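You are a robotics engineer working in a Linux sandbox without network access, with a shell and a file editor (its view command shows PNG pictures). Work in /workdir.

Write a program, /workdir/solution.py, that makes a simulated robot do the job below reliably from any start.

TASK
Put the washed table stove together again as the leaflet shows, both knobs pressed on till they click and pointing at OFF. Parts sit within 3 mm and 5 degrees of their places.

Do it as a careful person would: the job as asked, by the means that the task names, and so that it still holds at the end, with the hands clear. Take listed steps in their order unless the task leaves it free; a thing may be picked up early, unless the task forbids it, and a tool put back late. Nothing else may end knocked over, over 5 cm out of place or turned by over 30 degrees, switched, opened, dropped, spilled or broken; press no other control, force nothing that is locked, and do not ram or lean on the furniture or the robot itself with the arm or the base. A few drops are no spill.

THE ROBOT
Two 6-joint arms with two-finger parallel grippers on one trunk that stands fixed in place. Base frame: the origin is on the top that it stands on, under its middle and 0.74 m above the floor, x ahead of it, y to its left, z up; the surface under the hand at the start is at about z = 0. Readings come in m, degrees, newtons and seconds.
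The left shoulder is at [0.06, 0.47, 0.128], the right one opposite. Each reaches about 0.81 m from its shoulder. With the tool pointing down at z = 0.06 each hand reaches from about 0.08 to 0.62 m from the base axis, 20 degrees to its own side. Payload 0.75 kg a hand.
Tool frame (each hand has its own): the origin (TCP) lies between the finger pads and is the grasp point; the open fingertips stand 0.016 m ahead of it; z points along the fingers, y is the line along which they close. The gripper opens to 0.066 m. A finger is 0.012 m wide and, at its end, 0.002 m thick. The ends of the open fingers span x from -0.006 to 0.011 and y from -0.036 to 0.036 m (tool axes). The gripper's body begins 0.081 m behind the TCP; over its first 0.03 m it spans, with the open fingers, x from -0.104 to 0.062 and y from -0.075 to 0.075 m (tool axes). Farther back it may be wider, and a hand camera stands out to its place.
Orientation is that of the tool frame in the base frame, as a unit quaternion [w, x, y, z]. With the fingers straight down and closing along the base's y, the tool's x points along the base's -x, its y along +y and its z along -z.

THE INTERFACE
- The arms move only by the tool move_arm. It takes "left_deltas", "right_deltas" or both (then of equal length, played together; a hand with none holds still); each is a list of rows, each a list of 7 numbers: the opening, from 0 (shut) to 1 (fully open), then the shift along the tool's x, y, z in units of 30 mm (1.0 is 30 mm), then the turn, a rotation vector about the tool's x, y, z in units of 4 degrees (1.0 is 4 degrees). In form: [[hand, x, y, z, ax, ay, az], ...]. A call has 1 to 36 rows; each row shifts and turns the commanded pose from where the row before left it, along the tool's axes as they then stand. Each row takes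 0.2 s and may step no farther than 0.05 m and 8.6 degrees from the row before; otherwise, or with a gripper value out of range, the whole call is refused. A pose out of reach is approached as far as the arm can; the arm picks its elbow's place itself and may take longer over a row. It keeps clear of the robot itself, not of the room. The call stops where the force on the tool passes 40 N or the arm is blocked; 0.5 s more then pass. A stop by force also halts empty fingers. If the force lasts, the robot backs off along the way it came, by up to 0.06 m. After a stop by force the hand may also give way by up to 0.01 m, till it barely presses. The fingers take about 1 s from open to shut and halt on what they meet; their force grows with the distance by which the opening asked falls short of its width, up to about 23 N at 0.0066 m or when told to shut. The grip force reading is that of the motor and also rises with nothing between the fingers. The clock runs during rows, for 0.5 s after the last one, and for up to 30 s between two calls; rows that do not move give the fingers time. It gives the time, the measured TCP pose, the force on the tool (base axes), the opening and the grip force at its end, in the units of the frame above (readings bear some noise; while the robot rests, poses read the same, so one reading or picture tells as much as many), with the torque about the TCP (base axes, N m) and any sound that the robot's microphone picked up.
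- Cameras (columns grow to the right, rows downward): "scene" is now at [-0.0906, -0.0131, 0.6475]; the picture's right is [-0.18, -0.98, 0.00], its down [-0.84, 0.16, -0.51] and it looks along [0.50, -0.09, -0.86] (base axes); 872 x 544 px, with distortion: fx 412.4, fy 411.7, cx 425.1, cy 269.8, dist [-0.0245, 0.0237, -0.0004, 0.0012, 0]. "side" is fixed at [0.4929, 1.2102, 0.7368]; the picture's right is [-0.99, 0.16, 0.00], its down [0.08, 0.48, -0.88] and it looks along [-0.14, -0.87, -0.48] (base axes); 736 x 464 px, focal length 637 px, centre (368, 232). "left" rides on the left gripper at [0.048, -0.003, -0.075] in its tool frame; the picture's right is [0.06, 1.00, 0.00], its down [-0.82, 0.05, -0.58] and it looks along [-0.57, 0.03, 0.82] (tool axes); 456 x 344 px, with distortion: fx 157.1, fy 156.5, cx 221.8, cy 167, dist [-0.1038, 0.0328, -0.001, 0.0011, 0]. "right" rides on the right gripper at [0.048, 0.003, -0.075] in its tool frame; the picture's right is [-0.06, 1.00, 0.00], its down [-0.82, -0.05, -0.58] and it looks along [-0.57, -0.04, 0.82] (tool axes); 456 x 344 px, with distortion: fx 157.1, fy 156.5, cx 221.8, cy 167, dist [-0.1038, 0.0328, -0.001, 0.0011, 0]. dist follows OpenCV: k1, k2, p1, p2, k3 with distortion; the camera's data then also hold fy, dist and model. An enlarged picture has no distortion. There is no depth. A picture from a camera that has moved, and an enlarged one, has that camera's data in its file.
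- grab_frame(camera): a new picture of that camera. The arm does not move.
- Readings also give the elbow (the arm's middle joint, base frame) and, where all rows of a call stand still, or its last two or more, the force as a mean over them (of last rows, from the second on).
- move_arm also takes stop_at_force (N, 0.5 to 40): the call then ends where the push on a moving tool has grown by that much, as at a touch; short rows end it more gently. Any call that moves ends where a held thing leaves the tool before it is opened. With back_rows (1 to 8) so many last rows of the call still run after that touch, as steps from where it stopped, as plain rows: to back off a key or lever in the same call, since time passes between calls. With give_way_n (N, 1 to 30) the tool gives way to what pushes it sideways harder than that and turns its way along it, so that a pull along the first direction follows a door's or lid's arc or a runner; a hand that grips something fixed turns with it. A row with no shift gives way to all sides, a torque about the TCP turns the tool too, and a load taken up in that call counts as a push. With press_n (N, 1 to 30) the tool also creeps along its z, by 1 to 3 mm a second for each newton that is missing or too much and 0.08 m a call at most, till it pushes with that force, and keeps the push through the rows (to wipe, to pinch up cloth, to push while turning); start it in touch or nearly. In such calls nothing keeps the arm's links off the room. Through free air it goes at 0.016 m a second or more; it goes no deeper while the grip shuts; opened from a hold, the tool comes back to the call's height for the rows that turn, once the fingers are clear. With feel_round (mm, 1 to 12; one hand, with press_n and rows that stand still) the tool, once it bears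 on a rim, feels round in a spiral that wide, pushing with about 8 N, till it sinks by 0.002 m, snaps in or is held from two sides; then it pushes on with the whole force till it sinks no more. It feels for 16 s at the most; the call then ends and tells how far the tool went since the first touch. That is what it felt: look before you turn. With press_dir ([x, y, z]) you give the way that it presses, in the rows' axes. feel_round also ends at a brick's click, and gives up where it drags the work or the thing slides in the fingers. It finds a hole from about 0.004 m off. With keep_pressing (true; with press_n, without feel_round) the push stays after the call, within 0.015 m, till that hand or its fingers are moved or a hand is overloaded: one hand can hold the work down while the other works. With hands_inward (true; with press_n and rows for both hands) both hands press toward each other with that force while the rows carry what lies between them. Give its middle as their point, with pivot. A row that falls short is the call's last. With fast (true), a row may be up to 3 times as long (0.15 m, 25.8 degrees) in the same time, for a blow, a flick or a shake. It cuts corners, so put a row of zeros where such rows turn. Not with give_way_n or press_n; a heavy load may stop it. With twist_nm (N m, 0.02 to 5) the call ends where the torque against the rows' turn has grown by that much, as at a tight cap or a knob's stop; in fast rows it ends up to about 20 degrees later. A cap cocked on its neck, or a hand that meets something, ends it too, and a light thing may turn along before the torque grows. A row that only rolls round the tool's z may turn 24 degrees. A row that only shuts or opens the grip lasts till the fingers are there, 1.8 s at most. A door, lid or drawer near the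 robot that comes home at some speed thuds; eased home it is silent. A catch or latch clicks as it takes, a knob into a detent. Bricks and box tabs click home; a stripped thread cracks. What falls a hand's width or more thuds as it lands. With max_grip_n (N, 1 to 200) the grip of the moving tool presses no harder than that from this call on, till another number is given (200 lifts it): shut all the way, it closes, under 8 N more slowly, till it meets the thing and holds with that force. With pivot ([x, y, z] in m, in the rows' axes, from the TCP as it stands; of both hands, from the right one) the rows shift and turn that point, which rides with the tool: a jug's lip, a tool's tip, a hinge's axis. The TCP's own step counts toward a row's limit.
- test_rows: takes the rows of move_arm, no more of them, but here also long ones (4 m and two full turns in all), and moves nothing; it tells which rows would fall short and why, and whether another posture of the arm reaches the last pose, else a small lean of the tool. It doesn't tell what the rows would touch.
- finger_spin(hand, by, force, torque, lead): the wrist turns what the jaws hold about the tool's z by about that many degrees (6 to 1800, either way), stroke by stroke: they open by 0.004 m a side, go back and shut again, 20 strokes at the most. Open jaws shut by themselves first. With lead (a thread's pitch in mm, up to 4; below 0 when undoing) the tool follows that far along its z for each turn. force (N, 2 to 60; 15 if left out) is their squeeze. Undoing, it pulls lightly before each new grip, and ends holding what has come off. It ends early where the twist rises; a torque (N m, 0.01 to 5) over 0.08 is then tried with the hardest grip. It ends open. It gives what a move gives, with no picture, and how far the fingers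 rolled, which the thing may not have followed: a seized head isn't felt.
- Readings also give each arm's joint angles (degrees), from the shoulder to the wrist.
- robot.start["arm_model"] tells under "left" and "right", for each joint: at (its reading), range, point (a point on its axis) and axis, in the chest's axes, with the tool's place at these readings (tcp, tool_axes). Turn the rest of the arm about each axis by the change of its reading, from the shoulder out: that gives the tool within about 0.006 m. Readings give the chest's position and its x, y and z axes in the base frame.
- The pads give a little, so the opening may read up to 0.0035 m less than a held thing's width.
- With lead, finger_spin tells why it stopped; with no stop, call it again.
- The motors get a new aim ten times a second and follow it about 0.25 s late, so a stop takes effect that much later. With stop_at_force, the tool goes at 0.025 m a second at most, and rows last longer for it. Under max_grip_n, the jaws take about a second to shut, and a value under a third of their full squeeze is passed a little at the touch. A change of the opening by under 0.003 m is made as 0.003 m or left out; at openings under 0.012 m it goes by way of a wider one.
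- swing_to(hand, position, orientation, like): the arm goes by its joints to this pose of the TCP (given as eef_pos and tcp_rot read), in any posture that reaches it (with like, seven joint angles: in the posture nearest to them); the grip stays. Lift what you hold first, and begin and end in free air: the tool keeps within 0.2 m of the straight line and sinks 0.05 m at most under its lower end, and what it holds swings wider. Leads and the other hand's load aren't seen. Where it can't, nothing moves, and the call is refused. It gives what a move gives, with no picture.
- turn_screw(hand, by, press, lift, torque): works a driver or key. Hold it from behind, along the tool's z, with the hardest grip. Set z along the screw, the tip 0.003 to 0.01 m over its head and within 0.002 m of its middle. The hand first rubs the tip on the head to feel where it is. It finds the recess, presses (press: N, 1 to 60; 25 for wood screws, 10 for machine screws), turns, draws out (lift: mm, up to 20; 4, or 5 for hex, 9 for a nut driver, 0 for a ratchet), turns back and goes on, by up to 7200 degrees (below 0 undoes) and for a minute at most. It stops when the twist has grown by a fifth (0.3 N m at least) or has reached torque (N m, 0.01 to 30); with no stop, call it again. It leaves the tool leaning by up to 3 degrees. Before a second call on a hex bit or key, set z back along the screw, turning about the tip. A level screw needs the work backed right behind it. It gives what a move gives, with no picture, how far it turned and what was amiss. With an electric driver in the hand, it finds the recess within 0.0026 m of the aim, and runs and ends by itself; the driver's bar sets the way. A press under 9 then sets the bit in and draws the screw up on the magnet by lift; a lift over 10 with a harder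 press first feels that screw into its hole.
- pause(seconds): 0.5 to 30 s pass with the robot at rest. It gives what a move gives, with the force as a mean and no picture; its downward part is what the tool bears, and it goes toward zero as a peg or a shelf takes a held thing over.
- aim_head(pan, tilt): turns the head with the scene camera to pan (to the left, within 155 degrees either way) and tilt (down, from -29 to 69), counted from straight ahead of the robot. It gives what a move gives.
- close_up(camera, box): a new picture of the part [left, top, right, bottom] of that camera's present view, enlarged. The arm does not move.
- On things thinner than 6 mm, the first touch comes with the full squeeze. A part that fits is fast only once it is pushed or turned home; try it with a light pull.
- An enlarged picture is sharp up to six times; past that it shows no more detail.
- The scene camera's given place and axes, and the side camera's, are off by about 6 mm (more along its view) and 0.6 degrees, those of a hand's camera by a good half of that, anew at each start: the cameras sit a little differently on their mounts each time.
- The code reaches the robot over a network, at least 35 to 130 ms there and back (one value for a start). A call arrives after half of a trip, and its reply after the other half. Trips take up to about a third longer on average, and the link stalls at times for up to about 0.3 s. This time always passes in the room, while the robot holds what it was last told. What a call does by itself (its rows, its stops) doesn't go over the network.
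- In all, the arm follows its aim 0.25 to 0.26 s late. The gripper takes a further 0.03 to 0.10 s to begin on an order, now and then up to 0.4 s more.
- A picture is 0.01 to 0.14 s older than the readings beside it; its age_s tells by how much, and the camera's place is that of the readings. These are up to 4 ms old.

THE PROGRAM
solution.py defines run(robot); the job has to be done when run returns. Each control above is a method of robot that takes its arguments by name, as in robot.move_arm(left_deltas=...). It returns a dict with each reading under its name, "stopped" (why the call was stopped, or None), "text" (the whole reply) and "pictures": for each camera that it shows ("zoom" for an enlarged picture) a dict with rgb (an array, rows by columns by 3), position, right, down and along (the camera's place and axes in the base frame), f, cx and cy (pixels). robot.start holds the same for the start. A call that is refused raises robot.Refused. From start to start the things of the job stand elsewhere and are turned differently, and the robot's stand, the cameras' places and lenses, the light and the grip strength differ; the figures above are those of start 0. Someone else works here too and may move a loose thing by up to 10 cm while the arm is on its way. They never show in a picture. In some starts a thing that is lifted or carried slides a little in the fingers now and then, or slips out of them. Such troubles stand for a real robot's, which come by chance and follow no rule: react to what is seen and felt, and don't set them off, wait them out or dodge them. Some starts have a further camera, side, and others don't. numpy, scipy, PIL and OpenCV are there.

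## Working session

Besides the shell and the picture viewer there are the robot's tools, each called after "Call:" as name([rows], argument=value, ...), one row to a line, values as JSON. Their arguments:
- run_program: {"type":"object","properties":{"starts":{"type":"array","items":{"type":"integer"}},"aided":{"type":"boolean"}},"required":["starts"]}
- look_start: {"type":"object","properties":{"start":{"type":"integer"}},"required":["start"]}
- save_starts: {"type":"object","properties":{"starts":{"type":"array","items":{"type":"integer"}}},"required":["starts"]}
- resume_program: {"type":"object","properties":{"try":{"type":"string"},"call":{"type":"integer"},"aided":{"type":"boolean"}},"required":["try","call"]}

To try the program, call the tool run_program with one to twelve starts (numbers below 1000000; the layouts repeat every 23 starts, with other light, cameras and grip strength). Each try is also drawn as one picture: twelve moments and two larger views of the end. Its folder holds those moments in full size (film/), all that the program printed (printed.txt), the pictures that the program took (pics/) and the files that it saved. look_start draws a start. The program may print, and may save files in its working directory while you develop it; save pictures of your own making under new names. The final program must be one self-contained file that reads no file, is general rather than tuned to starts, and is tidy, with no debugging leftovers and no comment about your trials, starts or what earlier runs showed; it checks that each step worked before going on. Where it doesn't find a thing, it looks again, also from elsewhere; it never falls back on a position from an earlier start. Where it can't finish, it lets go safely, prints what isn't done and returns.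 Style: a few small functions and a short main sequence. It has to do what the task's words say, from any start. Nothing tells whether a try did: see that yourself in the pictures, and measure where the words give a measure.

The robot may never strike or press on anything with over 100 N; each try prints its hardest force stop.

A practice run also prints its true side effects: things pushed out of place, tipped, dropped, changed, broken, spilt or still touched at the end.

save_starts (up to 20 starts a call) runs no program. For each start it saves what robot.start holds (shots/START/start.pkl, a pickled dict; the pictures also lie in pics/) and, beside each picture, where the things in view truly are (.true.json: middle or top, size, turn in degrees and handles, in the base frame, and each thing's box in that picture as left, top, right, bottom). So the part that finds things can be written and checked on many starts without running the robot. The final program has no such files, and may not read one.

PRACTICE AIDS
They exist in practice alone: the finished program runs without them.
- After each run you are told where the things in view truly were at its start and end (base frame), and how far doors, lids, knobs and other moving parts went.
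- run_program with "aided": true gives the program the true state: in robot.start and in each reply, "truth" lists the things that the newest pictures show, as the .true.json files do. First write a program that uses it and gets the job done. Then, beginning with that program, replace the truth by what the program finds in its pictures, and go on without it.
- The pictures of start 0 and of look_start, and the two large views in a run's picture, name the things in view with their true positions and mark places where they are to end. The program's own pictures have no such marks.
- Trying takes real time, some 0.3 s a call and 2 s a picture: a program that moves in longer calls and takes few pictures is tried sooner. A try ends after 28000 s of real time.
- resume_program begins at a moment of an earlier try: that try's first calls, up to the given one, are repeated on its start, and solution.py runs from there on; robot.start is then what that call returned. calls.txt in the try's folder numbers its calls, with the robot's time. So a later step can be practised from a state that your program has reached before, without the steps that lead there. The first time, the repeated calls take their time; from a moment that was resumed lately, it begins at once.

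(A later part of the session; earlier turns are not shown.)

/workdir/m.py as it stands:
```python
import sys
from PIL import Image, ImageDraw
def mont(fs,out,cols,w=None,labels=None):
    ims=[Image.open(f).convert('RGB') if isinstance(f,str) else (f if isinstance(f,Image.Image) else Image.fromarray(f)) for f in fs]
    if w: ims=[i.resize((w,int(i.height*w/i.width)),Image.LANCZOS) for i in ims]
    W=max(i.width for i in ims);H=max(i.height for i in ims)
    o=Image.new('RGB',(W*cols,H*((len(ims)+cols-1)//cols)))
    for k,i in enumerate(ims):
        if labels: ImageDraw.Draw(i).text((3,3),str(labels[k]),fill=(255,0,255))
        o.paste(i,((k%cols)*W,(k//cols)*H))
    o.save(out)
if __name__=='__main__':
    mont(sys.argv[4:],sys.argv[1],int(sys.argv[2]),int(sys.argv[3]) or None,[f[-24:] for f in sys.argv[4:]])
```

```bash
cd /workdir && cat src/30_view.py src/40_arm.py
```

```text
# ---------------------------------------------------------------- pictures

def camera_pose(picture):
    pose = shift(*picture["position"])
    axes = np.column_stack([picture["right"], picture["down"], picture["along"]])
    pose[:3, :3] = Rotation.from_matrix(axes).as_matrix()
    return pose


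def zoom_box(lens, points):
    """The part of a camera's whole picture that holds the points (given in its own axes)."""
    height, width = lens["rgb"].shape[:2]
    flat = np.clip(points[:, :2] / np.maximum(points[:, 2:], 0.02), -1.6, 1.6)
    r2 = (flat ** 2).sum(1, keepdims=True)
    k1, k2 = lens.get("dist", (0, 0))[:2]
    pixels = flat * (1 + k1 * r2 + k2 * r2 ** 2) * lens["f"] + [lens["cx"], lens["cy"]]
    size = np.array([width, height]) * np.clip((np.ptp(pixels, axis=0) / [width, height]).max(), 0.18, 0.9)
    corner = np.clip((pixels.min(0) + pixels.max(0) - size) / 2, 0, [width, height] - size)
    return [int(v) for v in (*corner, *(corner + size))]


class View:
    """An enlarged (so undistorted) picture, its camera's pose, and the things that block it."""

    def __init__(self, picture, pose, screens=()):
        self.pose, self.screens = pose, list(screens)
        self.focal, self.centre = picture["f"], np.array([picture["cx"], picture["cy"]])
        self.size = np.array(picture["rgb"].shape[1::-1])
        self.colour = cv2.GaussianBlur(picture["rgb"].astype(np.float32), (0, 0), 0.8)
        self.maps = {}

    def pixels(self, pose, points):
        local = carry(inv(self.pose) @ pose, points)
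        return local[..., :2] / np.maximum(local[..., 2:], 0.01) * self.focal + self.centre

    def shows(self, pixels, margin=3):
        return ((pixels > margin) & (pixels < self.size - 1 - margin)).all(-1)

    def scale(self, pose):
        """Pixels to a millimetre at that place."""
        return self.focal * MM / norm(pose[:3, 3] - self.pose[:3, 3])

    @staticmethod
    def sample(image, pixels):
        return cv2.remap(image, pixels.astype(np.float32), None, cv2.INTER_LINEAR, borderMode=cv2.BORDER_REPLICATE)

    def normals(self, pose, points, along, out):
        """Pixels of edge points, and the unit vectors across the edges that point outward."""
        pixels = self.pixels(pose, points)
        across = unit(self.pixels(pose, points + along * 0.1 * MM) - pixels)[..., ::-1] * [1, -1]
        outward = self.pixels(pose, points + out * 0.1 * MM) - pixels
        return pixels, across * np.sign((across * outward).sum(-1, keepdims=True))

    def outline(self, shape, pose):
        """The shape's edges that lie open to this view."""
        eye = self.pose[None, :3, 3]
        edges = shape.outline(carry(inv(pose), eye)[0])
        seen = self.shows(self.pixels(pose, edges[0]))
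        for screen, place in self.screens:
            points = carry(inv(place) @ pose, edges[0][seen])
            seen[seen] = ~screen.hides(points, carry(inv(place), eye)[0], 1.2 * MM)
        return [column[seen] for column in edges]

    def edge_map(self, blur):
        """Edge directions with and without their sign, evened out in strength and spread by blur."""
        blur = 2 ** (round(2 * np.log2(max(blur, 1))) / 2)
        if blur not in self.maps:
            shade = cv2.GaussianBlur(np.log(self.colour + 30), (0, 0), 0.5 + blur / 5)
            gx, gy = (cv2.Sobel(shade, -1, *order) * (1 + blur / 5) / 8 for order in ((1, 0), (0, 1)))
            power = (gx * gx + gy * gy).mean(2) + 0.03 ** 2
            layers = [gx.mean(2) / np.sqrt(power), gy.mean(2) / np.sqrt(power),
                      (gx * gx - gy * gy).mean(2) / power, (2 * gx * gy).mean(2) / power]
            self.maps[blur] = np.uint8(cv2.GaussianBlur(np.dstack(layers), (0, 0), blur) * 127 + 128.5)
        return self.maps[blur]

    def scores(self, edges, pose, guesses, blur, most=150):
        """How well the edges of a thing near pose match the picture at each guessed pose."""
        points, along, out, tone = (column[::len(edges[0]) // most + 1] for column in edges)
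        nx, ny = self.normals(pose, points, along, out)[1].T
        plain = (tone == ANY) & (np.mean(tone == ANY) > 0.45)
        weights = np.column_stack([nx * tone, ny * tone, (nx * nx - ny * ny) * plain, 2 * nx * ny * plain])
        found = self.sample(self.edge_map(blur), self.pixels(guesses, points)) - np.float32(128)
        return np.einsum("hnk,nk->h", found, weights) / len(points)

    def nearest_edges(self, pixels, across, tone, window):
        """For each expected edge: how far across the picture shows it, and whether it does."""
        steps = np.arange(-window - 1.5, window + 1.6, 0.5)
        strip = self.sample(self.colour, pixels[:, None] + steps[:, None] * across[:, None])
        change = (strip[:, 4:] - strip[:, :-4]) / (strip.mean(1, keepdims=True) + 30)
        strength = np.where(tone[:, None] == ANY, norm(change, axis=2) / 3 ** 0.5, change.mean(2) * tone[:, None])
        steps, before, at, after = steps[3:-3], strength[:, :-2], strength[:, 1:-1], strength[:, 2:]
        peaks = (at >= before) & (at > after) & (at > 0.04)
        peak = (peaks * np.sqrt(np.abs(at)) * np.exp(-0.5 * (steps / window) ** 2)).argmax(1)
        before, at, after, found = (v[np.arange(len(peak)), peak] for v in (before, at, after, peaks))
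        return steps[peak] + 0.25 * (before - after) / np.minimum(before - 2 * at + after, -1e-6), found


@dataclass
class Match:
    pose: np.ndarray
    share: float
    count: int


def best(matches):
    return max(matches, key=lambda match: match.share)


def hunt(view, shape, pose, spread):
    """A coarse search round pose; spread is its doubt in the shape's own axes (see twist)."""
    edges = view.outline(shape, pose)
    if len(edges[0]) < 12:
        return pose
    random, kept, spread = np.random.default_rng(0), np.zeros((1, 6)), np.array(spread, float)
    doubt = max(*spread[:3], *np.radians(spread[3:]) * shape.reach / MM) * view.scale(pose)
    for stage, count in enumerate((1500, 500, 400, 300, 300)):
        trials = np.vstack([kept, kept[np.arange(count) % len(kept)]
                            + random.normal(size=(count, 6)) * spread * 0.55 ** stage])
        scores = view.scores(edges, pose, pose @ twist(trials), min(doubt / 3, 6) * 0.7 ** stage)
        kept = trials[np.argsort(-scores)[:8]]
    return pose @ twist(kept[0])


def refine(view, shape, pose, spread, prior=None):
    """Lay the shape's outline onto the picture's edges, staying within spread of the prior pose."""
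    prior, spread = pose if prior is None else prior, np.maximum(spread, 1e-3)
    vector, share, count = untwist(inv(prior) @ pose), 0.0, 0
    for step, window in enumerate((5, 4, 3, 2, 2, 2)):
        if step % 3 == 0:
            points, along, out, tone = view.outline(shape, pose)
        if len(points) < 12:
            break
        pixels, across = view.normals(pose, points, along, out)
        gaps, found = view.nearest_edges(pixels, across, tone, window)
        slopes = ((view.pixels(prior @ twist(vector + np.eye(6) * 0.01), points) - pixels) * across).sum(2).T / 0.01
        change = np.zeros(6)
        for _ in range(4):
            weights = found / (1 + ((gaps - slopes @ change) / (window / 4)) ** 2)
            change = np.linalg.solve(slopes.T * weights @ slopes + np.diag(spread ** -2),
                                     slopes.T @ (weights * gaps) - vector / spread ** 2)
        vector = vector + change
        pose = prior @ twist(vector)
        count = int((found & (np.abs(gaps - slopes @ change) < 1)).sum())
        share = count / len(points)
    return Match(pose, share, count)


def fit(view, shape, pose, spread):
    return refine(view, shape, hunt(view, shape, pose, spread), spread, pose)


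# ---------------------------------------------------------------- arms

UPPER_ARM, FOREARM, HAND = (0.06, 0.0, 0.3), 0.3, 0.1997
NECK, EYE = np.array([-0.16, 0.0, 0.717]), (0.0, -0.025, 0.096)
JOINT_LOW = np.array([-170, -95, 32, -100, 12, -170])
JOINT_HIGH = np.array([170, 66, 165, 100, 120, 170])


def balls(*axes, radius):
    centres = grid(*map(np.atleast_1d, axes))
    return np.column_stack([centres, np.full(len(centres), radius)]) * MM


UPPER_BALLS = balls(-60, 0, np.linspace(-240, 0, 9), radius=28)
FOREARM_BALLS = balls(0, 0, np.linspace(-300, 0, 10), radius=38)
HAND_BALLS = np.vstack([balls(np.linspace(-92, 50, 7), np.linspace(-63, 63, 6), [-93, -113], radius=16),
                        balls(-90, 0, -122, radius=38), balls(0, 0, [-140, -170, -200], radius=42)])


class Arm:
    """One arm: its kinematics as calibrated against the stove, its moves and its camera."""

    def __init__(self, robot, side):
        self.robot, self.side = robot, side
        self.shoulder = np.array([0.06, 0.47 if side == "left" else -0.47, 0.128])
        self.lens = robot.start["pictures"][side]
        self.offsets, self.origin, self.sightings = np.zeros(6), np.eye(4), []
        self.bias, self.way, self.opening = np.zeros(6), np.zeros(6), OPEN
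        self.load = self.hold = None
        self.read(robot.start)
        self.command = self.joints
        self.mount = inv(self.forward(self.joints)) @ camera_pose(self.lens)

    def links(self, q):
        """The frames of the elbow, the wrist and the tool."""
        elbow = shift(*self.shoulder) @ turn("z", q[0]) @ turn("y", q[1]) @ shift(*UPPER_ARM)
        wrist = elbow @ turn("y", q[2]) @ shift(z=FOREARM) @ turn("z", q[3])
        return elbow, wrist, wrist @ turn("y", q[4]) @ turn("z", q[5]) @ shift(z=HAND)

    def forward(self, q):
        return self.links(q)[2]

    def inverse(self, tool):
        wrist = tool[:3, 3] - HAND * tool[:3, 2] - self.shoulder
        upper, span = norm(UPPER_ARM), norm(wrist)
        bend = np.arccos(np.clip((span ** 2 - upper ** 2 - FOREARM ** 2) / (2 * upper * FOREARM), -1, 1))
        lift = np.arctan2(FOREARM * np.sin(bend), upper + FOREARM * np.cos(bend))
        crank = np.arctan2(UPPER_ARM[0], UPPER_ARM[2])
        q = np.degrees([np.arctan2(wrist[1], wrist[0]),
                        np.arctan2(norm(wrist[:2]), wrist[2]) - lift - crank, bend + crank])
        m = (turn("z", q[0]) @ turn("y", q[1] + q[2])).T[:3, :3] @ tool[:3, :3]
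        return np.r_[q, np.degrees([np.arctan2(m[1, 2], m[0, 2]), np.arccos(np.clip(m[2, 2], -1, 1)),
                                    np.arctan2(m[2, 1], -m[2, 0])])]

    def tool_at(self, q):
        return self.origin @ self.forward(q + self.offsets)

    def joints_for(self, tool):
        return self.inverse(inv(self.origin) @ tool) - self.offsets

    @property
    def tool(self):
        return self.tool_at(self.joints)

    def read(self, reply):
        tool = shift(*reply[self.side + "_eef_pos"])
        tool[:3, :3] = Rotation.from_quat(np.roll(reply[self.side + "_tcp_rot"], -1)).as_matrix()
        self.joints, self.width, self.reply = self.inverse(tool), reply[self.side + "_grip_width"], reply

    def rows(self, commands):
        poses = [self.forward(q) for q in (self.command, *commands)]
        steps = [untwist(inv(a) @ b) / [30, 30, 30, 4, 4, 4] for a, b in zip(poses, poses[1:])]
        return [[self.opening / OPEN, *map(float, step)] for step in steps]

    def send(self, commands):
        for first in range(0, len(commands), 36):
            batch = commands[first:first + 36]
            self.read(self.robot.move_arm(**{self.side + "_deltas": self.rows(batch)}))
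            self.command = batch[-1]
            behind = norm(self.forward(self.command)[:3, 3] - self.forward(self.joints)[:3, 3])
            if self.reply["stopped"] or behind > 0.06:
                self.command, self.way = self.joints, np.zeros(6)
                raise Trouble(f"the {self.side} arm was held up ({self.reply['stopped']})")

    def aim(self, q):
        """The command that brings the joints to q: it leads by their sag and, the way they go, their friction."""
        reach = norm(self.forward(q)[:2, 3] - self.shoulder[:2])
        sag = np.array([0, -2.1 * reach, -0.55, 0, 0.05, 0.05])
        return q + sag + self.bias + self.way * [0.11, 1.6 * reach, 0.38, 0.07, 0.18, 0.05]

    def follow(self, path, free=True):
        """Go along a path of joint angles; after a move through free air, learn what the aim lacked."""
        commands, last = [], self.joints
        for q in path:
            before, self.way = self.way, np.where(np.abs(q - last) > 0.06, np.sign(q - last), self.way)
            if not commands and np.any(before != self.way):
                commands.append(self.aim(last))
            commands.append(self.aim(q))
            last = q
        self.send(commands + [commands[-1]] * 2)
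        if free:
            self.bias = np.clip(self.bias + 0.5 * (last - self.joints), -2, 2)

    def sweep(self, start, end):
        """Joint angles evenly spaced from start to end."""
        poses = np.array([self.forward(q) for q in np.linspace(start, end, 5)])
        moves = untwist(inv(poses[:-1]) @ poses[1:])
        count = 4 * max(norm(moves[:, :3], axis=1).max() / 32, norm(moves[:, 3:], axis=1).max() / 6.5)
        return list(np.linspace(start, end, int(count) + 2)[1:])

    def line(self, start, goal, step=10):
        """Joint angles that take the tool straight from the start pose to the goal, step millimetres apart."""
        move = untwist(inv(start) @ goal)
        count = int(max(norm(move[:3]) / step, norm(move[3:]) / 4)) + 1
        return [self.joints_for(start @ twist(move * k / count)) for k in range(1, count + 1)]

    def glide(self, goal, step=10, free=True):
        path = self.line(self.tool, goal, step)
        if np.any(path < JOINT_LOW - 8) or np.any(path > JOINT_HIGH + 6):
            raise Trouble(f"the {self.side} arm cannot go there")
        self.follow(path, free)

    def anchor(self):
        """Make the robot's command a known one again, in free air."""
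        self.bias, self.way = np.zeros(6), np.zeros(6)
        self.command = self.aim(self.joints)
        tool = self.forward(self.command)
        quaternion = np.roll(Rotation.from_matrix(tool[:3, :3]).as_quat(), 1)
        self.read(self.robot.swing_to(hand=self.side, position=tool[:3, 3].tolist(), orientation=quaternion.tolist(),
                                      like=list(self.reply[self.side + "_joint angles"])))

    def grip(self, opening):
        self.opening = float(np.clip(opening, 0, OPEN))
        self.send([self.command] * 3)

    def look(self, points, screens=()):
        """An enlarged picture of the points from the hand's camera."""
        box = zoom_box(self.lens, carry(inv(self.tool @ self.mount), points))
        picture = self.robot.close_up(camera=self.side, box=box)["pictures"]["zoom"]
        return View(picture, self.tool @ self.mount, [(fingers(self.width), self.tool), *screens])

    def find_fingers(self):
        """Learn how the camera sits on the hand from the outline of the open fingers."""
        view = self.look(carry(self.tool, grid([-0.02, 0.02], [-0.045, 0.045], [-0.02, 0.025])))
        view.screens = []
        match = fit(view, fingers(self.width), self.tool, (5, 4, 6, 0.4, 0.4, 0.4))
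        if match.share < 0.4:
            raise Trouble(f"the {self.side} camera does not show its fingers")
        self.mount = inv(match.pose) @ view.pose

    def calibrate(self, camera):
        """Take in the camera's true pose and fit the joints' offsets and the place of the arm's base."""
        self.sightings.append((self.joints, camera @ inv(self.mount)))
        doubt = np.r_[1.5, 0.5, 0.7, 2.5, 1.5, 1.5, 4, 4, 1, 0.1, 0.1, 0.4]

        def misses(x):
            self.offsets, self.origin = x[:6], twist(x[6:])
            errors = untwist(np.array([inv(seen) @ self.tool_at(q) for q, seen in self.sightings]))
            return np.r_[(errors / [0.4, 0.4, 0.4, 0.15, 0.15, 0.15]).ravel(), x / doubt]

        misses(least_squares(misses, np.zeros(12), x_scale=doubt, loss="soft_l1", f_scale=2).x)


class Head:
    """The head's camera; its pose is corrected by what the stove has taught about its mount."""

    def __init__(self, robot):
        self.robot, self.lens, self.mount = robot, robot.start["pictures"]["scene"], np.eye(4)

    def look(self, points, screens=(), aside=(0, 0)):
        """An enlarged picture of the points, with the head turned past them by aside (pan, tilt)."""
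        x, y, z = points.mean(0) - NECK
        pan, dip = np.degrees([np.arctan2(y, x), np.arctan2(-z, np.hypot(x, y))]) + aside
        dip = min(dip, 68.5)
        self.robot.aim_head(pan=float(pan), tilt=float(dip))
        camera = shift(*NECK) @ turn("z", pan) @ turn("y", 90 + dip) @ turn("z", -90) @ shift(*EYE)
        box = zoom_box(self.lens, carry(inv(camera), points))
        picture = self.robot.close_up(camera="scene", box=box)["pictures"]["zoom"]
        return View(picture, camera_pose(picture) @ self.mount, screens)
```

```bash
cd /workdir && cat src/50_bench.py src/60_plan.py src/80_survey.py
```

```text
# ---------------------------------------------------------------- the bench and the way through it

ROOMY, CLUTTER_HEIGHT, CRUISE, HOVER = 25 * MM, 80 * MM, 0.13, 55
ARM_BASE = Shape(tube(0, 112, 0, 10), tube(0, 75, 0, 80), tube(0, 50, 80, 150), block((-125, 0, 30), (130, 92, 60)))
POLE = Shape(tube(0, 45, 0, 70), hull([(x - z / 4, y, z) for x in (-22, 22) for y in (-22, 22) for z in (0, 600)]))
CORNER = Shape(block((100, 700, 300), (200, 1400, 600)), block((-600, -100, 300), (1200, 200, 600)),
               block((-600, 0, 330), (1200, 100, 60)))


def down(x, y, z, yaw, lean=0):
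    """The tool pointing down at a place, its fingers leaning toward the direction yaw."""
    return shift(x, y, z) @ turn("z", yaw) @ turn("y", 180 - lean)


def raised(pose, height):
    return shift(z=height * MM) @ pose


def backed(tool, distance):
    return tool @ shift(z=-distance * MM)


def entry(tool):
    """The pose from which the tool comes in along its axis, above the low things on the table."""
    return backed(tool, max((CRUISE - tool[2, 3]) / -tool[2, 2] / MM, HOVER))


class Bench:
    """What is known of the table, and moves of the arms that keep clear of it all."""

    def __init__(self, robot):
        self.head, self.arms = Head(robot), [Arm(robot, side) for side in ("left", "right")]
        self.fixtures = [(POLE, np.eye(4))] + [(ARM_BASE, shift(*arm.shoulder[:2])) for arm in self.arms]
        self.stove, self.parts, self.doubts = None, [], []
        self.room, self.clutter = [], KDTree(np.zeros((0, 2)))

    def put_stove(self, pose):
        self.stove = level(pose, 0)
        for part in self.parts:
            if part.seat is not None:
                part.pose = self.stove @ part.kind.seats()[part.seat]

    def open_seats(self, kind):
        taken = [part.seat for part in self.parts if part.kind is kind]
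        return [seat for seat in range(len(kind.spots)) if seat not in taken]

    def loose(self, kind):
        return [part for part in self.parts if part.kind is kind and part.seat is None]

    def missing(self, kind):
        return len(self.open_seats(kind)) - len(self.loose(kind))

    def screens(self, skip=None):
        """The things that may block a view."""
        return [(BODY, self.stove)] + [(part.kind.shape, part.pose) for part in self.parts if part is not skip]

    def obstacles(self, skip):
        """Shapes with their poses and the margins that their uncertain places call for."""
        found = [(shape, pose, 5 * MM) for shape, pose in self.fixtures + self.room]
        if self.stove is not None:
            found.append((BODY, self.stove, -2 * MM))
            found.append((STOVE, self.stove, -2 * MM))
        return found + [(part.kind.shape, part.pose, (5 if part.seat is None else -2) * MM)
                        for part in self.parts if part is not skip]

    def clearance(self, arm, postures, opening, skip=None, load=None):
        """The least room round the arm, and round its fingers with the load's points, in each posture."""
        tips = fingers(round(opening, 3)).edges[::9, :3]
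        if load is not None:
            tips = np.vstack([tips, load])
        groups = UPPER_BALLS, FOREARM_BALLS, np.vstack([HAND_BALLS, np.pad(tips, ((0, 0), (0, 1)))])
        frames = arm.origin @ np.array([arm.links(q + arm.offsets) for q in postures])
        upper, forearm, hand = (carry(frames[:, k], group[:, :3]) for k, group in enumerate(groups))
        own = norm(hand[:, :, None] - upper[:, None], axis=-1) - groups[2][:, 3:] - UPPER_BALLS[:, 3]
        points = np.concatenate([upper[:, 2:], forearm, hand], 1)
        radii = np.vstack(groups)[2:, 3]
        room = points[..., 2] + 5 * MM
        for shape, pose, margin in self.obstacles(skip):
            room = np.minimum(room, shape.distance(carry(inv(pose), points), 0.075) - margin)
        aside = self.clutter.query(points[..., :2], distance_upper_bound=0.075)[0]
        clutter = np.hypot(aside, np.maximum(points[..., 2] - CLUTTER_HEIGHT, 0))
        room = np.minimum(room - radii, np.maximum(clutter - radii, MM))
        return np.column_stack([np.minimum(room[:, radii > 0].min(1), own.min((1, 2))), room[:, radii == 0].min(1)])

    def costs(self, arm, tools, opening, skip=None, load=None):
        """How awkward each row of tool poses is for the arm; infinite where it cannot take them."""
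        postures = np.array([[arm.joints_for(tool) for tool in row] for row in tools])
        fits = ((postures > JOINT_LOW) & (postures < JOINT_HIGH)).all((1, 2))
        costs = np.full(len(tools), np.inf)
        if fits.any():
            q = postures[fits]
            room = self.clearance(arm, q.reshape(-1, 6), opening, skip, load).reshape(len(q), -1, 2)
            tight = (np.clip(1 - room / ROOMY, 0, 1) ** 2 * [6, 3] + np.where(room > 0, 0, np.inf)).sum(2)
            strain = (np.maximum(60 - q[..., 2], 0) / 20) ** 2 + (q[..., 3] / 40) ** 2 + (q[..., 5] / 150) ** 2
            costs[fits] = (tight + strain).mean(1)
        return costs

    def route(self, arm, goal):
        """The shortest free path to the goal's joint angles, directly or by way of raised postures."""
        load = None if arm.load is None else carry(arm.hold, arm.load.kind.shape.edges[::7, :3])
        opening, ends = max(arm.width, arm.opening), (arm.joints, goal)
        places = np.array([arm.tool_at(q)[:3, 3] for q in ends])
        slack = self.clearance(arm, ends, opening, arm.load, load) - MM

        @functools.cache
        def is_free(start, end):
            postures = np.linspace(start, end, 2 * len(arm.sweep(start, end)) + 1)
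            away = norm(np.array([arm.tool_at(q)[:3, 3] for q in postures])[:, None] - places, axis=2)
            needed = np.minimum((slack + 0.1 * away[..., None]).min(1), 15 * MM)
            return np.all(self.clearance(arm, postures, opening, arm.load, load) > needed)

        def stops(near, far):
            poses = [down(arm.shoulder[0] + r, arm.shoulder[1], z, 0, lean)
                     for r, lean in ((0.26, 0), (0.36, 0), (0.46, 0), (0.56, 20)) for z in (0.17, 0.24)]
            return [near] + [arm.inverse(pose) + (near + share * (far - near)) * [1, 0, 0, 0, 0, 1]
                             for pose in poses for share in (0, 0.4)]

        routes = [(ends[0], a, b, goal) for a in stops(*ends) for b in stops(*ends[::-1])]
        for route in sorted(routes, key=lambda route: norm(np.diff(route, axis=0) * [1, 1, 1, .5, .5, .2], axis=1).sum()):
            legs = [(tuple(a), tuple(b)) for a, b in zip(route, route[1:]) if a is not b]
            if all(is_free(*leg) for leg in legs):
                return [q for leg in legs for q in arm.sweep(*leg)]
        raise Trouble(f"the {arm.side} arm has no free way")

    def travel(self, arm, tool):
        arm.bias = np.zeros(6)
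        arm.follow(self.route(arm, arm.joints_for(tool)))

    def park(self, arm):
        self.travel(arm, down(0.3, arm.shoulder[1] * 0.88, 0.36, 0))


# ---------------------------------------------------------------- planning

RELAY_COST = 5


@dataclass
class Move:
    """One arm takes a part with its tool at take (in the part's axes) and puts it at goal: a seat or the table."""
    cost: float
    part: Part
    arm: Arm
    grasp: Grasp
    take: np.ndarray
    goal: np.ndarray
    seat: int = None


def grasp_costs(bench, part, pose, turns):
    """For each arm and grasp, a row of costs with the part at this pose in so many even turns."""
    table = []
    for arm, grasp in itertools.product(bench.arms, part.kind.grasps):
        tools = [pose @ turn("z", 360 * k / turns) @ grasp.tool for k in range(turns)]
        rows = [(tool, raised(tool, part.kind.lead + 20), entry(tool)) for tool in tools]
        table.append(bench.costs(arm, rows, grasp.opening, part) + grasp.cost / 2)
    return np.array(table)


def best_move(bench, part, starts, ends, goal):
    totals, step = starts.min(1) + ends.min(1), 360 / part.kind.turns
    k = totals.argmin()
    arm, grasp = list(itertools.product(bench.arms, part.kind.grasps))[k]
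    before, after = step * starts[k].argmin(), step * ends[k].argmin()
    return Move(totals[k], part, arm, grasp, turn("z", before) @ grasp.tool, goal @ turn("z", after - before))


def free_spots(bench, part):
    """A few clear places on the table that lie within the reach of both arms, if there are such."""
    places = np.pad(grid(np.arange(0.12, 0.56, 0.02), np.arange(-0.4, 0.41, 0.02)), ((0, 0), (0, 1)))
    room = np.min([shape.distance(carry(inv(pose), places + 10 * MM * UP), 0.2)
                   for shape, pose, _ in bench.obstacles(part)], axis=0) - part.kind.shape.reach
    stretch = np.max([norm(places[:, :2] - arm.shoulder[:2], axis=1) for arm in bench.arms], axis=0)
    clear, spots = room > 0.015, []
    for place in places[clear][np.argsort((stretch - 2 * np.minimum(room, 0.05))[clear])]:
        if len(spots) < 5 and all(norm(place - spot[:3, 3]) > 0.06 for spot in spots):
            spots.append(shift(*place))
    return spots


def plan(bench, part, seat):
    """The next move toward a seat: straight there, or to a spot from where it is within reach."""
    turns, goal = part.kind.turns, bench.stove @ part.kind.seats()[seat]
    starts, ends = (grasp_costs(bench, part, pose, turns) for pose in (part.pose, goal))
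    moves = [best_move(bench, part, starts, ends, goal)]
    moves[0].seat = seat
    for spot in free_spots(bench, part) if moves[0].cost > 1.5 * RELAY_COST else []:
        for k, costs in enumerate(grasp_costs(bench, part, spot, ROUND).reshape(len(starts), turns, -1).T):
            moves.append(best_move(bench, part, starts, costs.T, spot @ turn("z", 360 * k / ROUND)))
            moves[-1].cost += (costs.min(0) + ends.min(1)).min() + RELAY_COST
    return min(moves, key=lambda move: move.cost)


def next_move(bench, kind):
    """Pair the loose parts of a kind with its open seats; begin with a part on the stove, else with the easiest."""
    parts, seats = bench.loose(kind), bench.open_seats(kind)
    pairings = [[plan(bench, *pair) for pair in zip(parts, order)] for order in itertools.permutations(seats, len(parts))]
    moves = min(pairings, key=lambda moves: sum(min(move.cost, 100) for move in moves))
    moves = [move for move in moves if move.cost < np.inf]
    if not moves:
        raise Trouble(f"no {kind.name} is in sight and within reach")
    return min(moves, key=lambda move: (move.part.pose[2, 3] < 0.03, move.cost))


def resting_place(bench, arm):
    """Where on the table the arm can best set down what it holds."""
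    goals = [spot @ turn("z", yaw) for spot in free_spots(bench, arm.load) for yaw in range(0, 360, 15)]
    tools = [raised(goal @ inv(arm.hold), 3) for goal in goals]
    costs = bench.costs(arm, [(tool, entry(tool)) for tool in tools], min(arm.width + 14 * MM, OPEN), arm.load)
    return goals[costs.argmin()]


# ---------------------------------------------------------------- the survey

CELL = np.array([0.26, 0.28])
CELLS = grid(0.34 + CELL[0] * np.arange(-1, 2), -0.07 + CELL[1] * np.arange(-2, 3))
SEARCH_ORDER = sorted(KINDS, key=lambda kind: (-len(kind.shape.edges)))


def patch(middle, size, step):
    """Places on the table, step millimetres apart."""
    return grid(*(np.arange(m - s / 2, m + s / 2, step * MM) for m, s in zip(middle, size)), [0.0])


def scan(view, shape, yaws, places, step, keep):
    """The best few matches of a shape that stands level on one of the places, turned by one of the yaws."""
    found, poses = [], []
    for yaw in yaws:
        pose = shift(*places.mean(0)) @ turn("z", yaw)
        guesses = np.tile(pose, (len(places), 1, 1))
        guesses[:, :3, 3] = places
        edges = shape.outline(carry(inv(pose), view.pose[None, :3, 3])[0])
        scores = view.scores(edges, pose, guesses, 0.55 * step * view.scale(pose), 60)
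        found += [(scores[k], guesses[k].copy()) for k in np.argsort(-scores)[:60]]
    for _, pose in sorted(found, key=lambda item: -item[0]):
        if len(poses) < keep and all(gap(pose, other) > 20 for other in poses):
            poses.append(pose)
    return [fit(view, shape, pose, (step / 2, step / 2, 0, 0, 0, np.ptp(yaws) / len(yaws) / 2)) for pose in poses]


def find_stove(head):
    for place in ((0.3, -0.07), (0.3, 0.15), (0.3, -0.3)):
        view = head.look(patch(place, (0.7, 0.9), 50))
        body = best(scan(view, BODY, np.arange(0, 180, 5), patch(place, (0.4, 0.5), 12), 12, 3))
        stove = best([fit(view, STOVE, body.pose @ turn("z", flip), (4, 4, 4, 0.4, 0.4, 1)) for flip in (0, 180)])
        if stove.share > 0.3 and stove.share + body.share > 0.8:
            return stove.pose
    raise Trouble("the stove is not to be seen")


def calibrate_head(bench):
    """Learn how the head's camera sits from views in which the stove must stand level in the same place."""
    stove, sightings = find_stove(bench.head), []
    for aside in ((0, 0), (-28, 8), (28, 8), (-24, -16), (24, -16)):
        view = bench.head.look(surround(stove, 0.21, 0.08), aside=aside)
        match = fit(view, STOVE, stove, (8, 8, 6, 0.6, 0.6, 0.6))
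        if match.share > 0.5:
            sightings.append((view.pose, inv(view.pose) @ match.pose))

    def misses(x):
        bench.head.mount, bench.stove = twist(x[:6]), level(stove, 0) @ twist([*x[6:8], 0, 0, 0, x[8]])
        errors = [untwist(inv(bench.stove) @ camera @ bench.head.mount @ seen) / [0.6, 0.6, 1, 0.15, 0.15, 0.08]
                  for camera, seen in sightings]
        return np.r_[np.ravel(errors), x / [4, 4, 7, 0.4, 0.4, 0.4, 50, 50, 5]]

    misses(least_squares(misses, np.zeros(9), loss="soft_l1").x)


def find_leaflet(head):
    view = head.look(surround(shift(0.66, -0.07), 0.4, 0.25))
    return best(scan(view, LEAFLET, np.arange(-102, -77, 3), patch((0.62, -0.07), (0.3, 0.6), 10), 10, 3)).pose


def map_room(bench, views):
    """Find the walls where the colour of wood ends, and other people's things where it is broken."""
    xs, ys = np.arange(0, 0.9, 0.005), np.arange(0.73, -0.87, -0.005)
    places = grid(xs, ys, [0.0])
    nearest, colours = norm(places[:, None, :2] - CELLS, axis=2).argmin(1), np.zeros(places.shape)
    for k, view in enumerate(views):
        colours[nearest == k] = view.sample(view.colour, view.pixels(np.eye(4), places[nearest == k])[None])[0]
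    warmth = np.log((colours[:, 0] + 8) / (colours[:, 2] + 8)).reshape(len(xs), len(ys))
    i = np.argmax(np.percentile(warmth[:-3] - warmth[3:], 60, axis=1) * (xs[:-3] > 0.5))
    j = np.argmax(np.percentile(warmth[:i, :-3] - warmth[:i, 3:], 60, axis=0) * (ys[:-3] < -0.4))
    bench.room = [(LEAFLET, find_leaflet(bench.head)), (CORNER, shift(xs[i], ys[j]))]
    other = np.zeros(warmth.shape, bool)
    other[:i, :j] = np.abs(warmth[:i, :j] - np.percentile(warmth[:i, :j], 70)) > 0.27
    patches = label(binary_opening(other, np.ones((4, 4))))[0].ravel()
    known = np.min([shape.distance(carry(inv(pose), places + 10 * MM * UP), 0.02)
                    for shape, pose, _ in bench.obstacles(None)], axis=0) < 0.01
    bench.clutter = KDTree(places[(patches > 0) & ~np.isin(patches, patches[known]), :2])


def vacant(bench, shape, places):
    """Which places are not taken by a part that is known already."""
    return np.all([norm(places[:, :2] - part.pose[:2, 3], axis=1) > 0.8 * (shape.high[0] + part.kind.shape.high[0])
                   for part in bench.parts if part.seat is None] + [np.ones(len(places))], axis=0)


def candidates(bench, kind, view, cell):
    """The likeliest poses of a part in a cell, on the table or on the stove."""
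    yaws = [0] if kind.turns == ROUND else np.arange(0, 360 / kind.turns, np.degrees(6 * MM / kind.shape.reach))
    places = patch(cell, CELL, 4)
    places[BODY.distance(carry(inv(bench.stove), places + 0.03 * UP), 0.01) < 0, 2] = TOP * MM
    places = places[vacant(bench, kind.shape, places)]
    seated = [part.pose for part in bench.parts if part.kind is kind and part.seat is not None]
    matches = scan(view, kind.shape, yaws, places, 4, 3) if len(places) else []
    return [match for match in matches if match.share > 0.3 and all(gap(match.pose, pose) > 20 for pose in seated)]


def find_parts(bench, kind, camera, sights):
    """Add the missing parts of a kind that these views of cells show and that a closer look bears out."""
    matches, checked = [match for view, cell in sights for match in candidates(bench, kind, view, cell)], []
    for match in sorted(matches, key=lambda match: -match.share):
        if len(checked) < bench.missing(kind) + 2 and all(gap(match.pose, other.pose) > 20 for other in checked):
            view = camera.look(surround(match.pose, kind.shape.reach + 0.02, kind.shape.high[2]), bench.screens())
            checked.append(recognise(view, kind, match.pose, (3, 3, 1, 0.3, 0.3, 8)))
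            checked[-1].share -= 0.15 * any(other is kind and gap(match.pose, pose) < 20 for other, pose in bench.doubts)
    for match in sorted(checked, key=lambda match: -match.share):
        if bench.missing(kind) and match.share > 0.5 and vacant(bench, kind.shape, match.pose[None, :3, 3])[0]:
            bench.parts.append(Part(kind, match.pose))


def survey(bench):
    """Find the stove, the loose parts and all that is in the way with the head's camera."""
    stove = find_stove(bench.head)
    if np.abs(untwist(inv(bench.stove) @ level(stove, 0))).max() > 3:
        bench.put_stove(stove)
    bench.parts = [part for part in bench.parts if part.seat is not None]
    views = [bench.head.look(patch(cell, CELL + 0.24, 40), bench.screens()) for cell in CELLS]
    for kind in SEARCH_ORDER:
        if bench.missing(kind):
            find_parts(bench, kind, bench.head, zip(views, CELLS))
    map_room(bench, views)


def search(bench, kind):
    """Look for missing parts from other sides, cell by cell, with the hands' cameras."""
    for arm in bench.arms:
        for cell in CELLS[(CELLS[:, 1] > 0) == (arm.side == "left")]:
            tools = [down(*cell, 0.24, yaw) @ shift(x=0.2) for yaw in range(0, 360, 20)]
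            costs = bench.costs(arm, [[tool] for tool in tools], OPEN)
            if bench.missing(kind) and costs.min() < np.inf:
                bench.travel(arm, tools[costs.argmin()])
                find_parts(bench, kind, arm, [(arm.look(patch(cell, CELL + 0.2, 40), bench.screens()), cell)])
        bench.park(arm)
```

```bash
cd /workdir && cat rec.py trace.py build.sh lib.py sh.py
```

```text
import pickle, time, traceback
class Rec:
    """dev only: records every call"""
    def __init__(s, robot):
        s._r=robot; s.start=robot.start; s.Refused=robot.Refused; s.log=[('start',{},robot.start)]; s.truth=[]
    def __getattr__(s, name):
        def call(**k):
            try: r=getattr(s._r,name)(**k)
            except s.Refused as e:
                s.log.append((name,k,dict(refused=str(e)))); raise
            slim=dict(r); slim['pictures']={c:{a:b for a,b in p.items() if a!='rgb'} for c,p in r['pictures'].items()}
            s.log.append((name,k,slim))
            if r['pictures']: s.truth=r.get('truth') or []
            heard=[l for l in r['text'].split('\n') if l.startswith('heard')]
            if heard or r['stopped']: print(f'[{len(s.log)-1}] !!',heard,r['stopped'],flush=True)
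            return r
        return call
    def save(s, **extra):
        pickle.dump((s.log,extra),open('log.pkl','wb'))
def truth_pose(t, z=None):
    P=shift(t['centre'][0],t['centre'][1],t['foot_top_z'][0] if z is None else z)@turn('z',t['yaw'])
    return P@shift(y=-.0135) if t['name']=='table stove' else P
np.set_printoptions(precision=1,suppress=True,linewidth=170,floatmode='fixed',sign=' ')
# dev only: logging wrappers
import sys
LOG=[]; ROB=[None]; STATES={}; TRACK=[]; VERBOSE=False
def now(): return len(ROB[0].log)-1
def note(*a): print(f"[{now()}]",*a,flush=True)
_fit=fit; _View=View.__init__
def _init(self,picture,*a,**k):
    _View(self,picture,*a,**k); self.n=now()
View.__init__=_init
def shape_name(shape):
    for k in KINDS:
        if k.shape is shape: return k.name
    return {id(STOVE):'stove',id(BODY):'body',id(LEAFLET):'leaflet'}.get(id(shape),'fingers')
def versus(name,pose):
    T=[t for t in ROB[0].truth if t['name']==name]
    if not T: return ''
    t=min(T,key=lambda t:norm(t['centre'][:2]-pose[:2,3])); k=[k for k in KINDS if k.name==name][0]
    c=carry(pose,np.array([[0,0,t['size'][2]/2]]))[0]
    return f"err {(c-t['centre'])*1000} tilt {tilt(pose):.1f}/{t['tilt']}"+(f" yaw {wrap(heading(pose)-t['yaw'],360/k.turns):.1f}" if k.turns<5 else '')
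def fit(view,shape,pose,spread):
    m=_fit(view,shape,pose,spread); caller=sys._getframe(1).f_code.co_name; up=sys._getframe(2).f_code.co_name
    if 'scan' in (caller,up): return m
    name=shape_name(shape); LOG.append((view.n,name,view.pose.copy(),pose,m.pose,m.share,m.count,spread))
    note('  fit',name,f'{m.share:.2f} {m.count}',untwist(inv(pose)@m.pose),'at',np.round(m.pose[:3,3]*1000).astype(int),versus(name,m.pose))
    return m
ARM_KEYS=('offsets','origin','sightings','bias','way','opening','hold','command','mount')
def state(b):
    return dict(stove=b.stove,parts=[(KINDS.index(p.kind),p.pose,p.seat) for p in b.parts],head=b.head.mount,room=[p for _,p in b.room],clutter=b.clutter.data,
      arms=[dict({k:getattr(a,k) for k in ARM_KEYS},load=None if a.load is None else b.parts.index(a.load)) for a in b.arms])
def restore(b,st):
    b.stove=st['stove']; b.parts=[Part(KINDS[k],p,s) for k,p,s in st['parts']]; b.head.mount=st['head']
    b.room=list(zip((LEAFLET,CORNER),st['room'])); b.clutter=KDTree(st['clutter'])
    for a,d in zip(b.arms,st['arms']):
        for k,v in d.items(): setattr(a,k,(None if v is None else b.parts[v]) if k=='load' else v)
_follow=Arm.follow
def follow(self,path,free=True):
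    q0,b0,w0=self.joints,self.bias,self.way
    try: _follow(self,path,free)
    finally:
        TRACK.append(dict(n=now(),side=self.side,q0=q0,goal=path[-1],q=self.joints,cmd=self.command,bias=b0,way0=w0,way=self.way,free=free,load=self.load and self.load.kind.name,path=np.array(path)))
        if VERBOSE or not free: note('    move',len(path),(self.tool-self.tool_at(path[-1]))[:3,3]*1000,'F',np.array(self.reply[self.side+'_ft_force']),f'w {self.width*1000:.1f}')
Arm.follow=follow
_next_move=next_move; _survey=survey; _carry_out=carry_out
def next_move(b,kind):
    STATES[now()]=state(b); t=time.process_time(); m=_next_move(b,kind)
    note('====',kind.name,m.arm.side,f'cost {m.cost:.1f} grasp',kind.grasps.index(m.grasp),'seat',m.seat,'from',np.round(m.part.pose[:3,3]*1000),f'cpu {time.process_time()-t:.1f}'); return m
def survey(b):
    t=time.process_time(); _survey(b); STATES[now()]=state(b)
    note('SURVEY missing',[k.name for k in KINDS if b.missing(k)],'corner',b.room[1][1][:2,3]*1000,f'cpu {time.process_time()-t:.0f}')
_run=run
def run(robot):
    robot=ROB[0]=Rec(robot); t=time.time()
    try: (globals().get('main') or _run)(robot)
    except Exception: traceback.print_exc(file=sys.stdout)
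    finally: robot.save(fits=LOG,states=STATES,track=TRACK); note(f'END real {time.time()-t:.0f} cpu {time.process_time():.0f}'); print('\n'*3000)
#!/bin/bash
# build.sh [test main]  -> solution.py
cd /workdir; cat src/[0-9]*.py "$@" > solution.py; python3 -m py_compile solution.py
import glob,sys,pickle,os
for f in sorted(glob.glob('/workdir/src/[0-9]*.py')): exec(compile(open(f).read(),f,'exec'))
exec(open('/workdir/rec.py').read())
from m import mont
def note(*a): print(*a)
def overlay(view,items,k=1):
    im=np.uint8(view.colour) if not hasattr(view,'rgb') else view.rgb
    im=cv2.resize(im,None,fx=k,fy=k,interpolation=cv2.INTER_CUBIC)
    for (shape,pose),col in zip(items,itertools.cycle([(0,255,0),(255,0,0),(0,128,255),(255,0,255)])):
        for u in view.pixels(pose,view.outline(shape,pose)[0]):
            cv2.circle(im,(int(((u[0]+.5)*k-.5)*16),int(((u[1]+.5)*k-.5)*16)),11,col,-1,cv2.LINE_AA,4)
    return im
class Pic(dict):
    def __missing__(s,k): return cv2.imread(s['file'])[...,::-1].copy()
def load(run):
    log,e=pickle.load(open(run+'/log.pkl','rb'))
    fs=[f for f in sorted(glob.glob(run+'/pics/*.png'),key=lambda f:int(os.path.basename(f).split('_')[0])) if not os.path.basename(f).startswith('000')]
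    ps=[(r['pictures'],c) for _,_,r in log[1:] for c in r.get('pictures',{})]
    if ps and 'rgb' not in ps[0][0][ps[0][1]]:
        assert len(fs)==len(ps),(len(fs),len(ps))
        for (d,c),f in zip(ps,fs): d[c]=Pic(d[c],file=f)
    return log,e
def get_view(log,n,pose,screens=()):
    p=log[n][2]['pictures']['zoom']; v=View(p,pose,screens); v.rgb=p['rgb']; return v
SHAPES={**{k.name:k.shape for k in KINDS},'stove':STOVE,'body':BODY,'leaflet':LEAFLET}
def show_calls(run,ns,out='v/a.png',cols=3,w=608):
    log,e=load(run); ims=[]
    for n in ns:
        F=[f for f in e['fits'] if f[0]==n and f[1] in SHAPES]
        if F: v=get_view(log,n,F[0][2]); ims.append(overlay(v,[(SHAPES[f[1]],f[4]) for f in F],2 if v.size[0]<600 else 1))
        else: ims.append(log[n][2]['pictures']['zoom']['rgb'])
    mont(ims,out,cols,w,ns)
class R: pass
def bench_at(run,n=None):
    log,e=load(run); r=R(); r.start=log[0][2]; b=Bench(r); st=e['states'][max(e['states']) if n is None else n]
    b.stove=st['stove']; b.parts=[Part(KINDS[k],p,s) for k,p,s in st['parts']]; b.head.mount=st['head']
    b.room=list(zip((LEAFLET,CORNER),st['room'])); b.clutter=KDTree(st['clutter'])
    for a,d in zip(b.arms,st['arms']):
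        for k,v in d.items(): setattr(a,k,(None if v is None else b.parts[v]) if k=='load' else v)
    return b,log,e
def all_truth(log,upto=None):
    T={}
    for n,k,r in log[:upto]:
        for t in (r.get('truth') or []): T[t['name'],tuple(t['centre'])]=t
    return list(T.values())
exec(open('/workdir/lib.py').read())
show_calls(sys.argv[1],[int(a) for a in sys.argv[2:]],cols=3 if len(sys.argv)<12 else 4,w=608 if len(sys.argv)<12 else 456)
```

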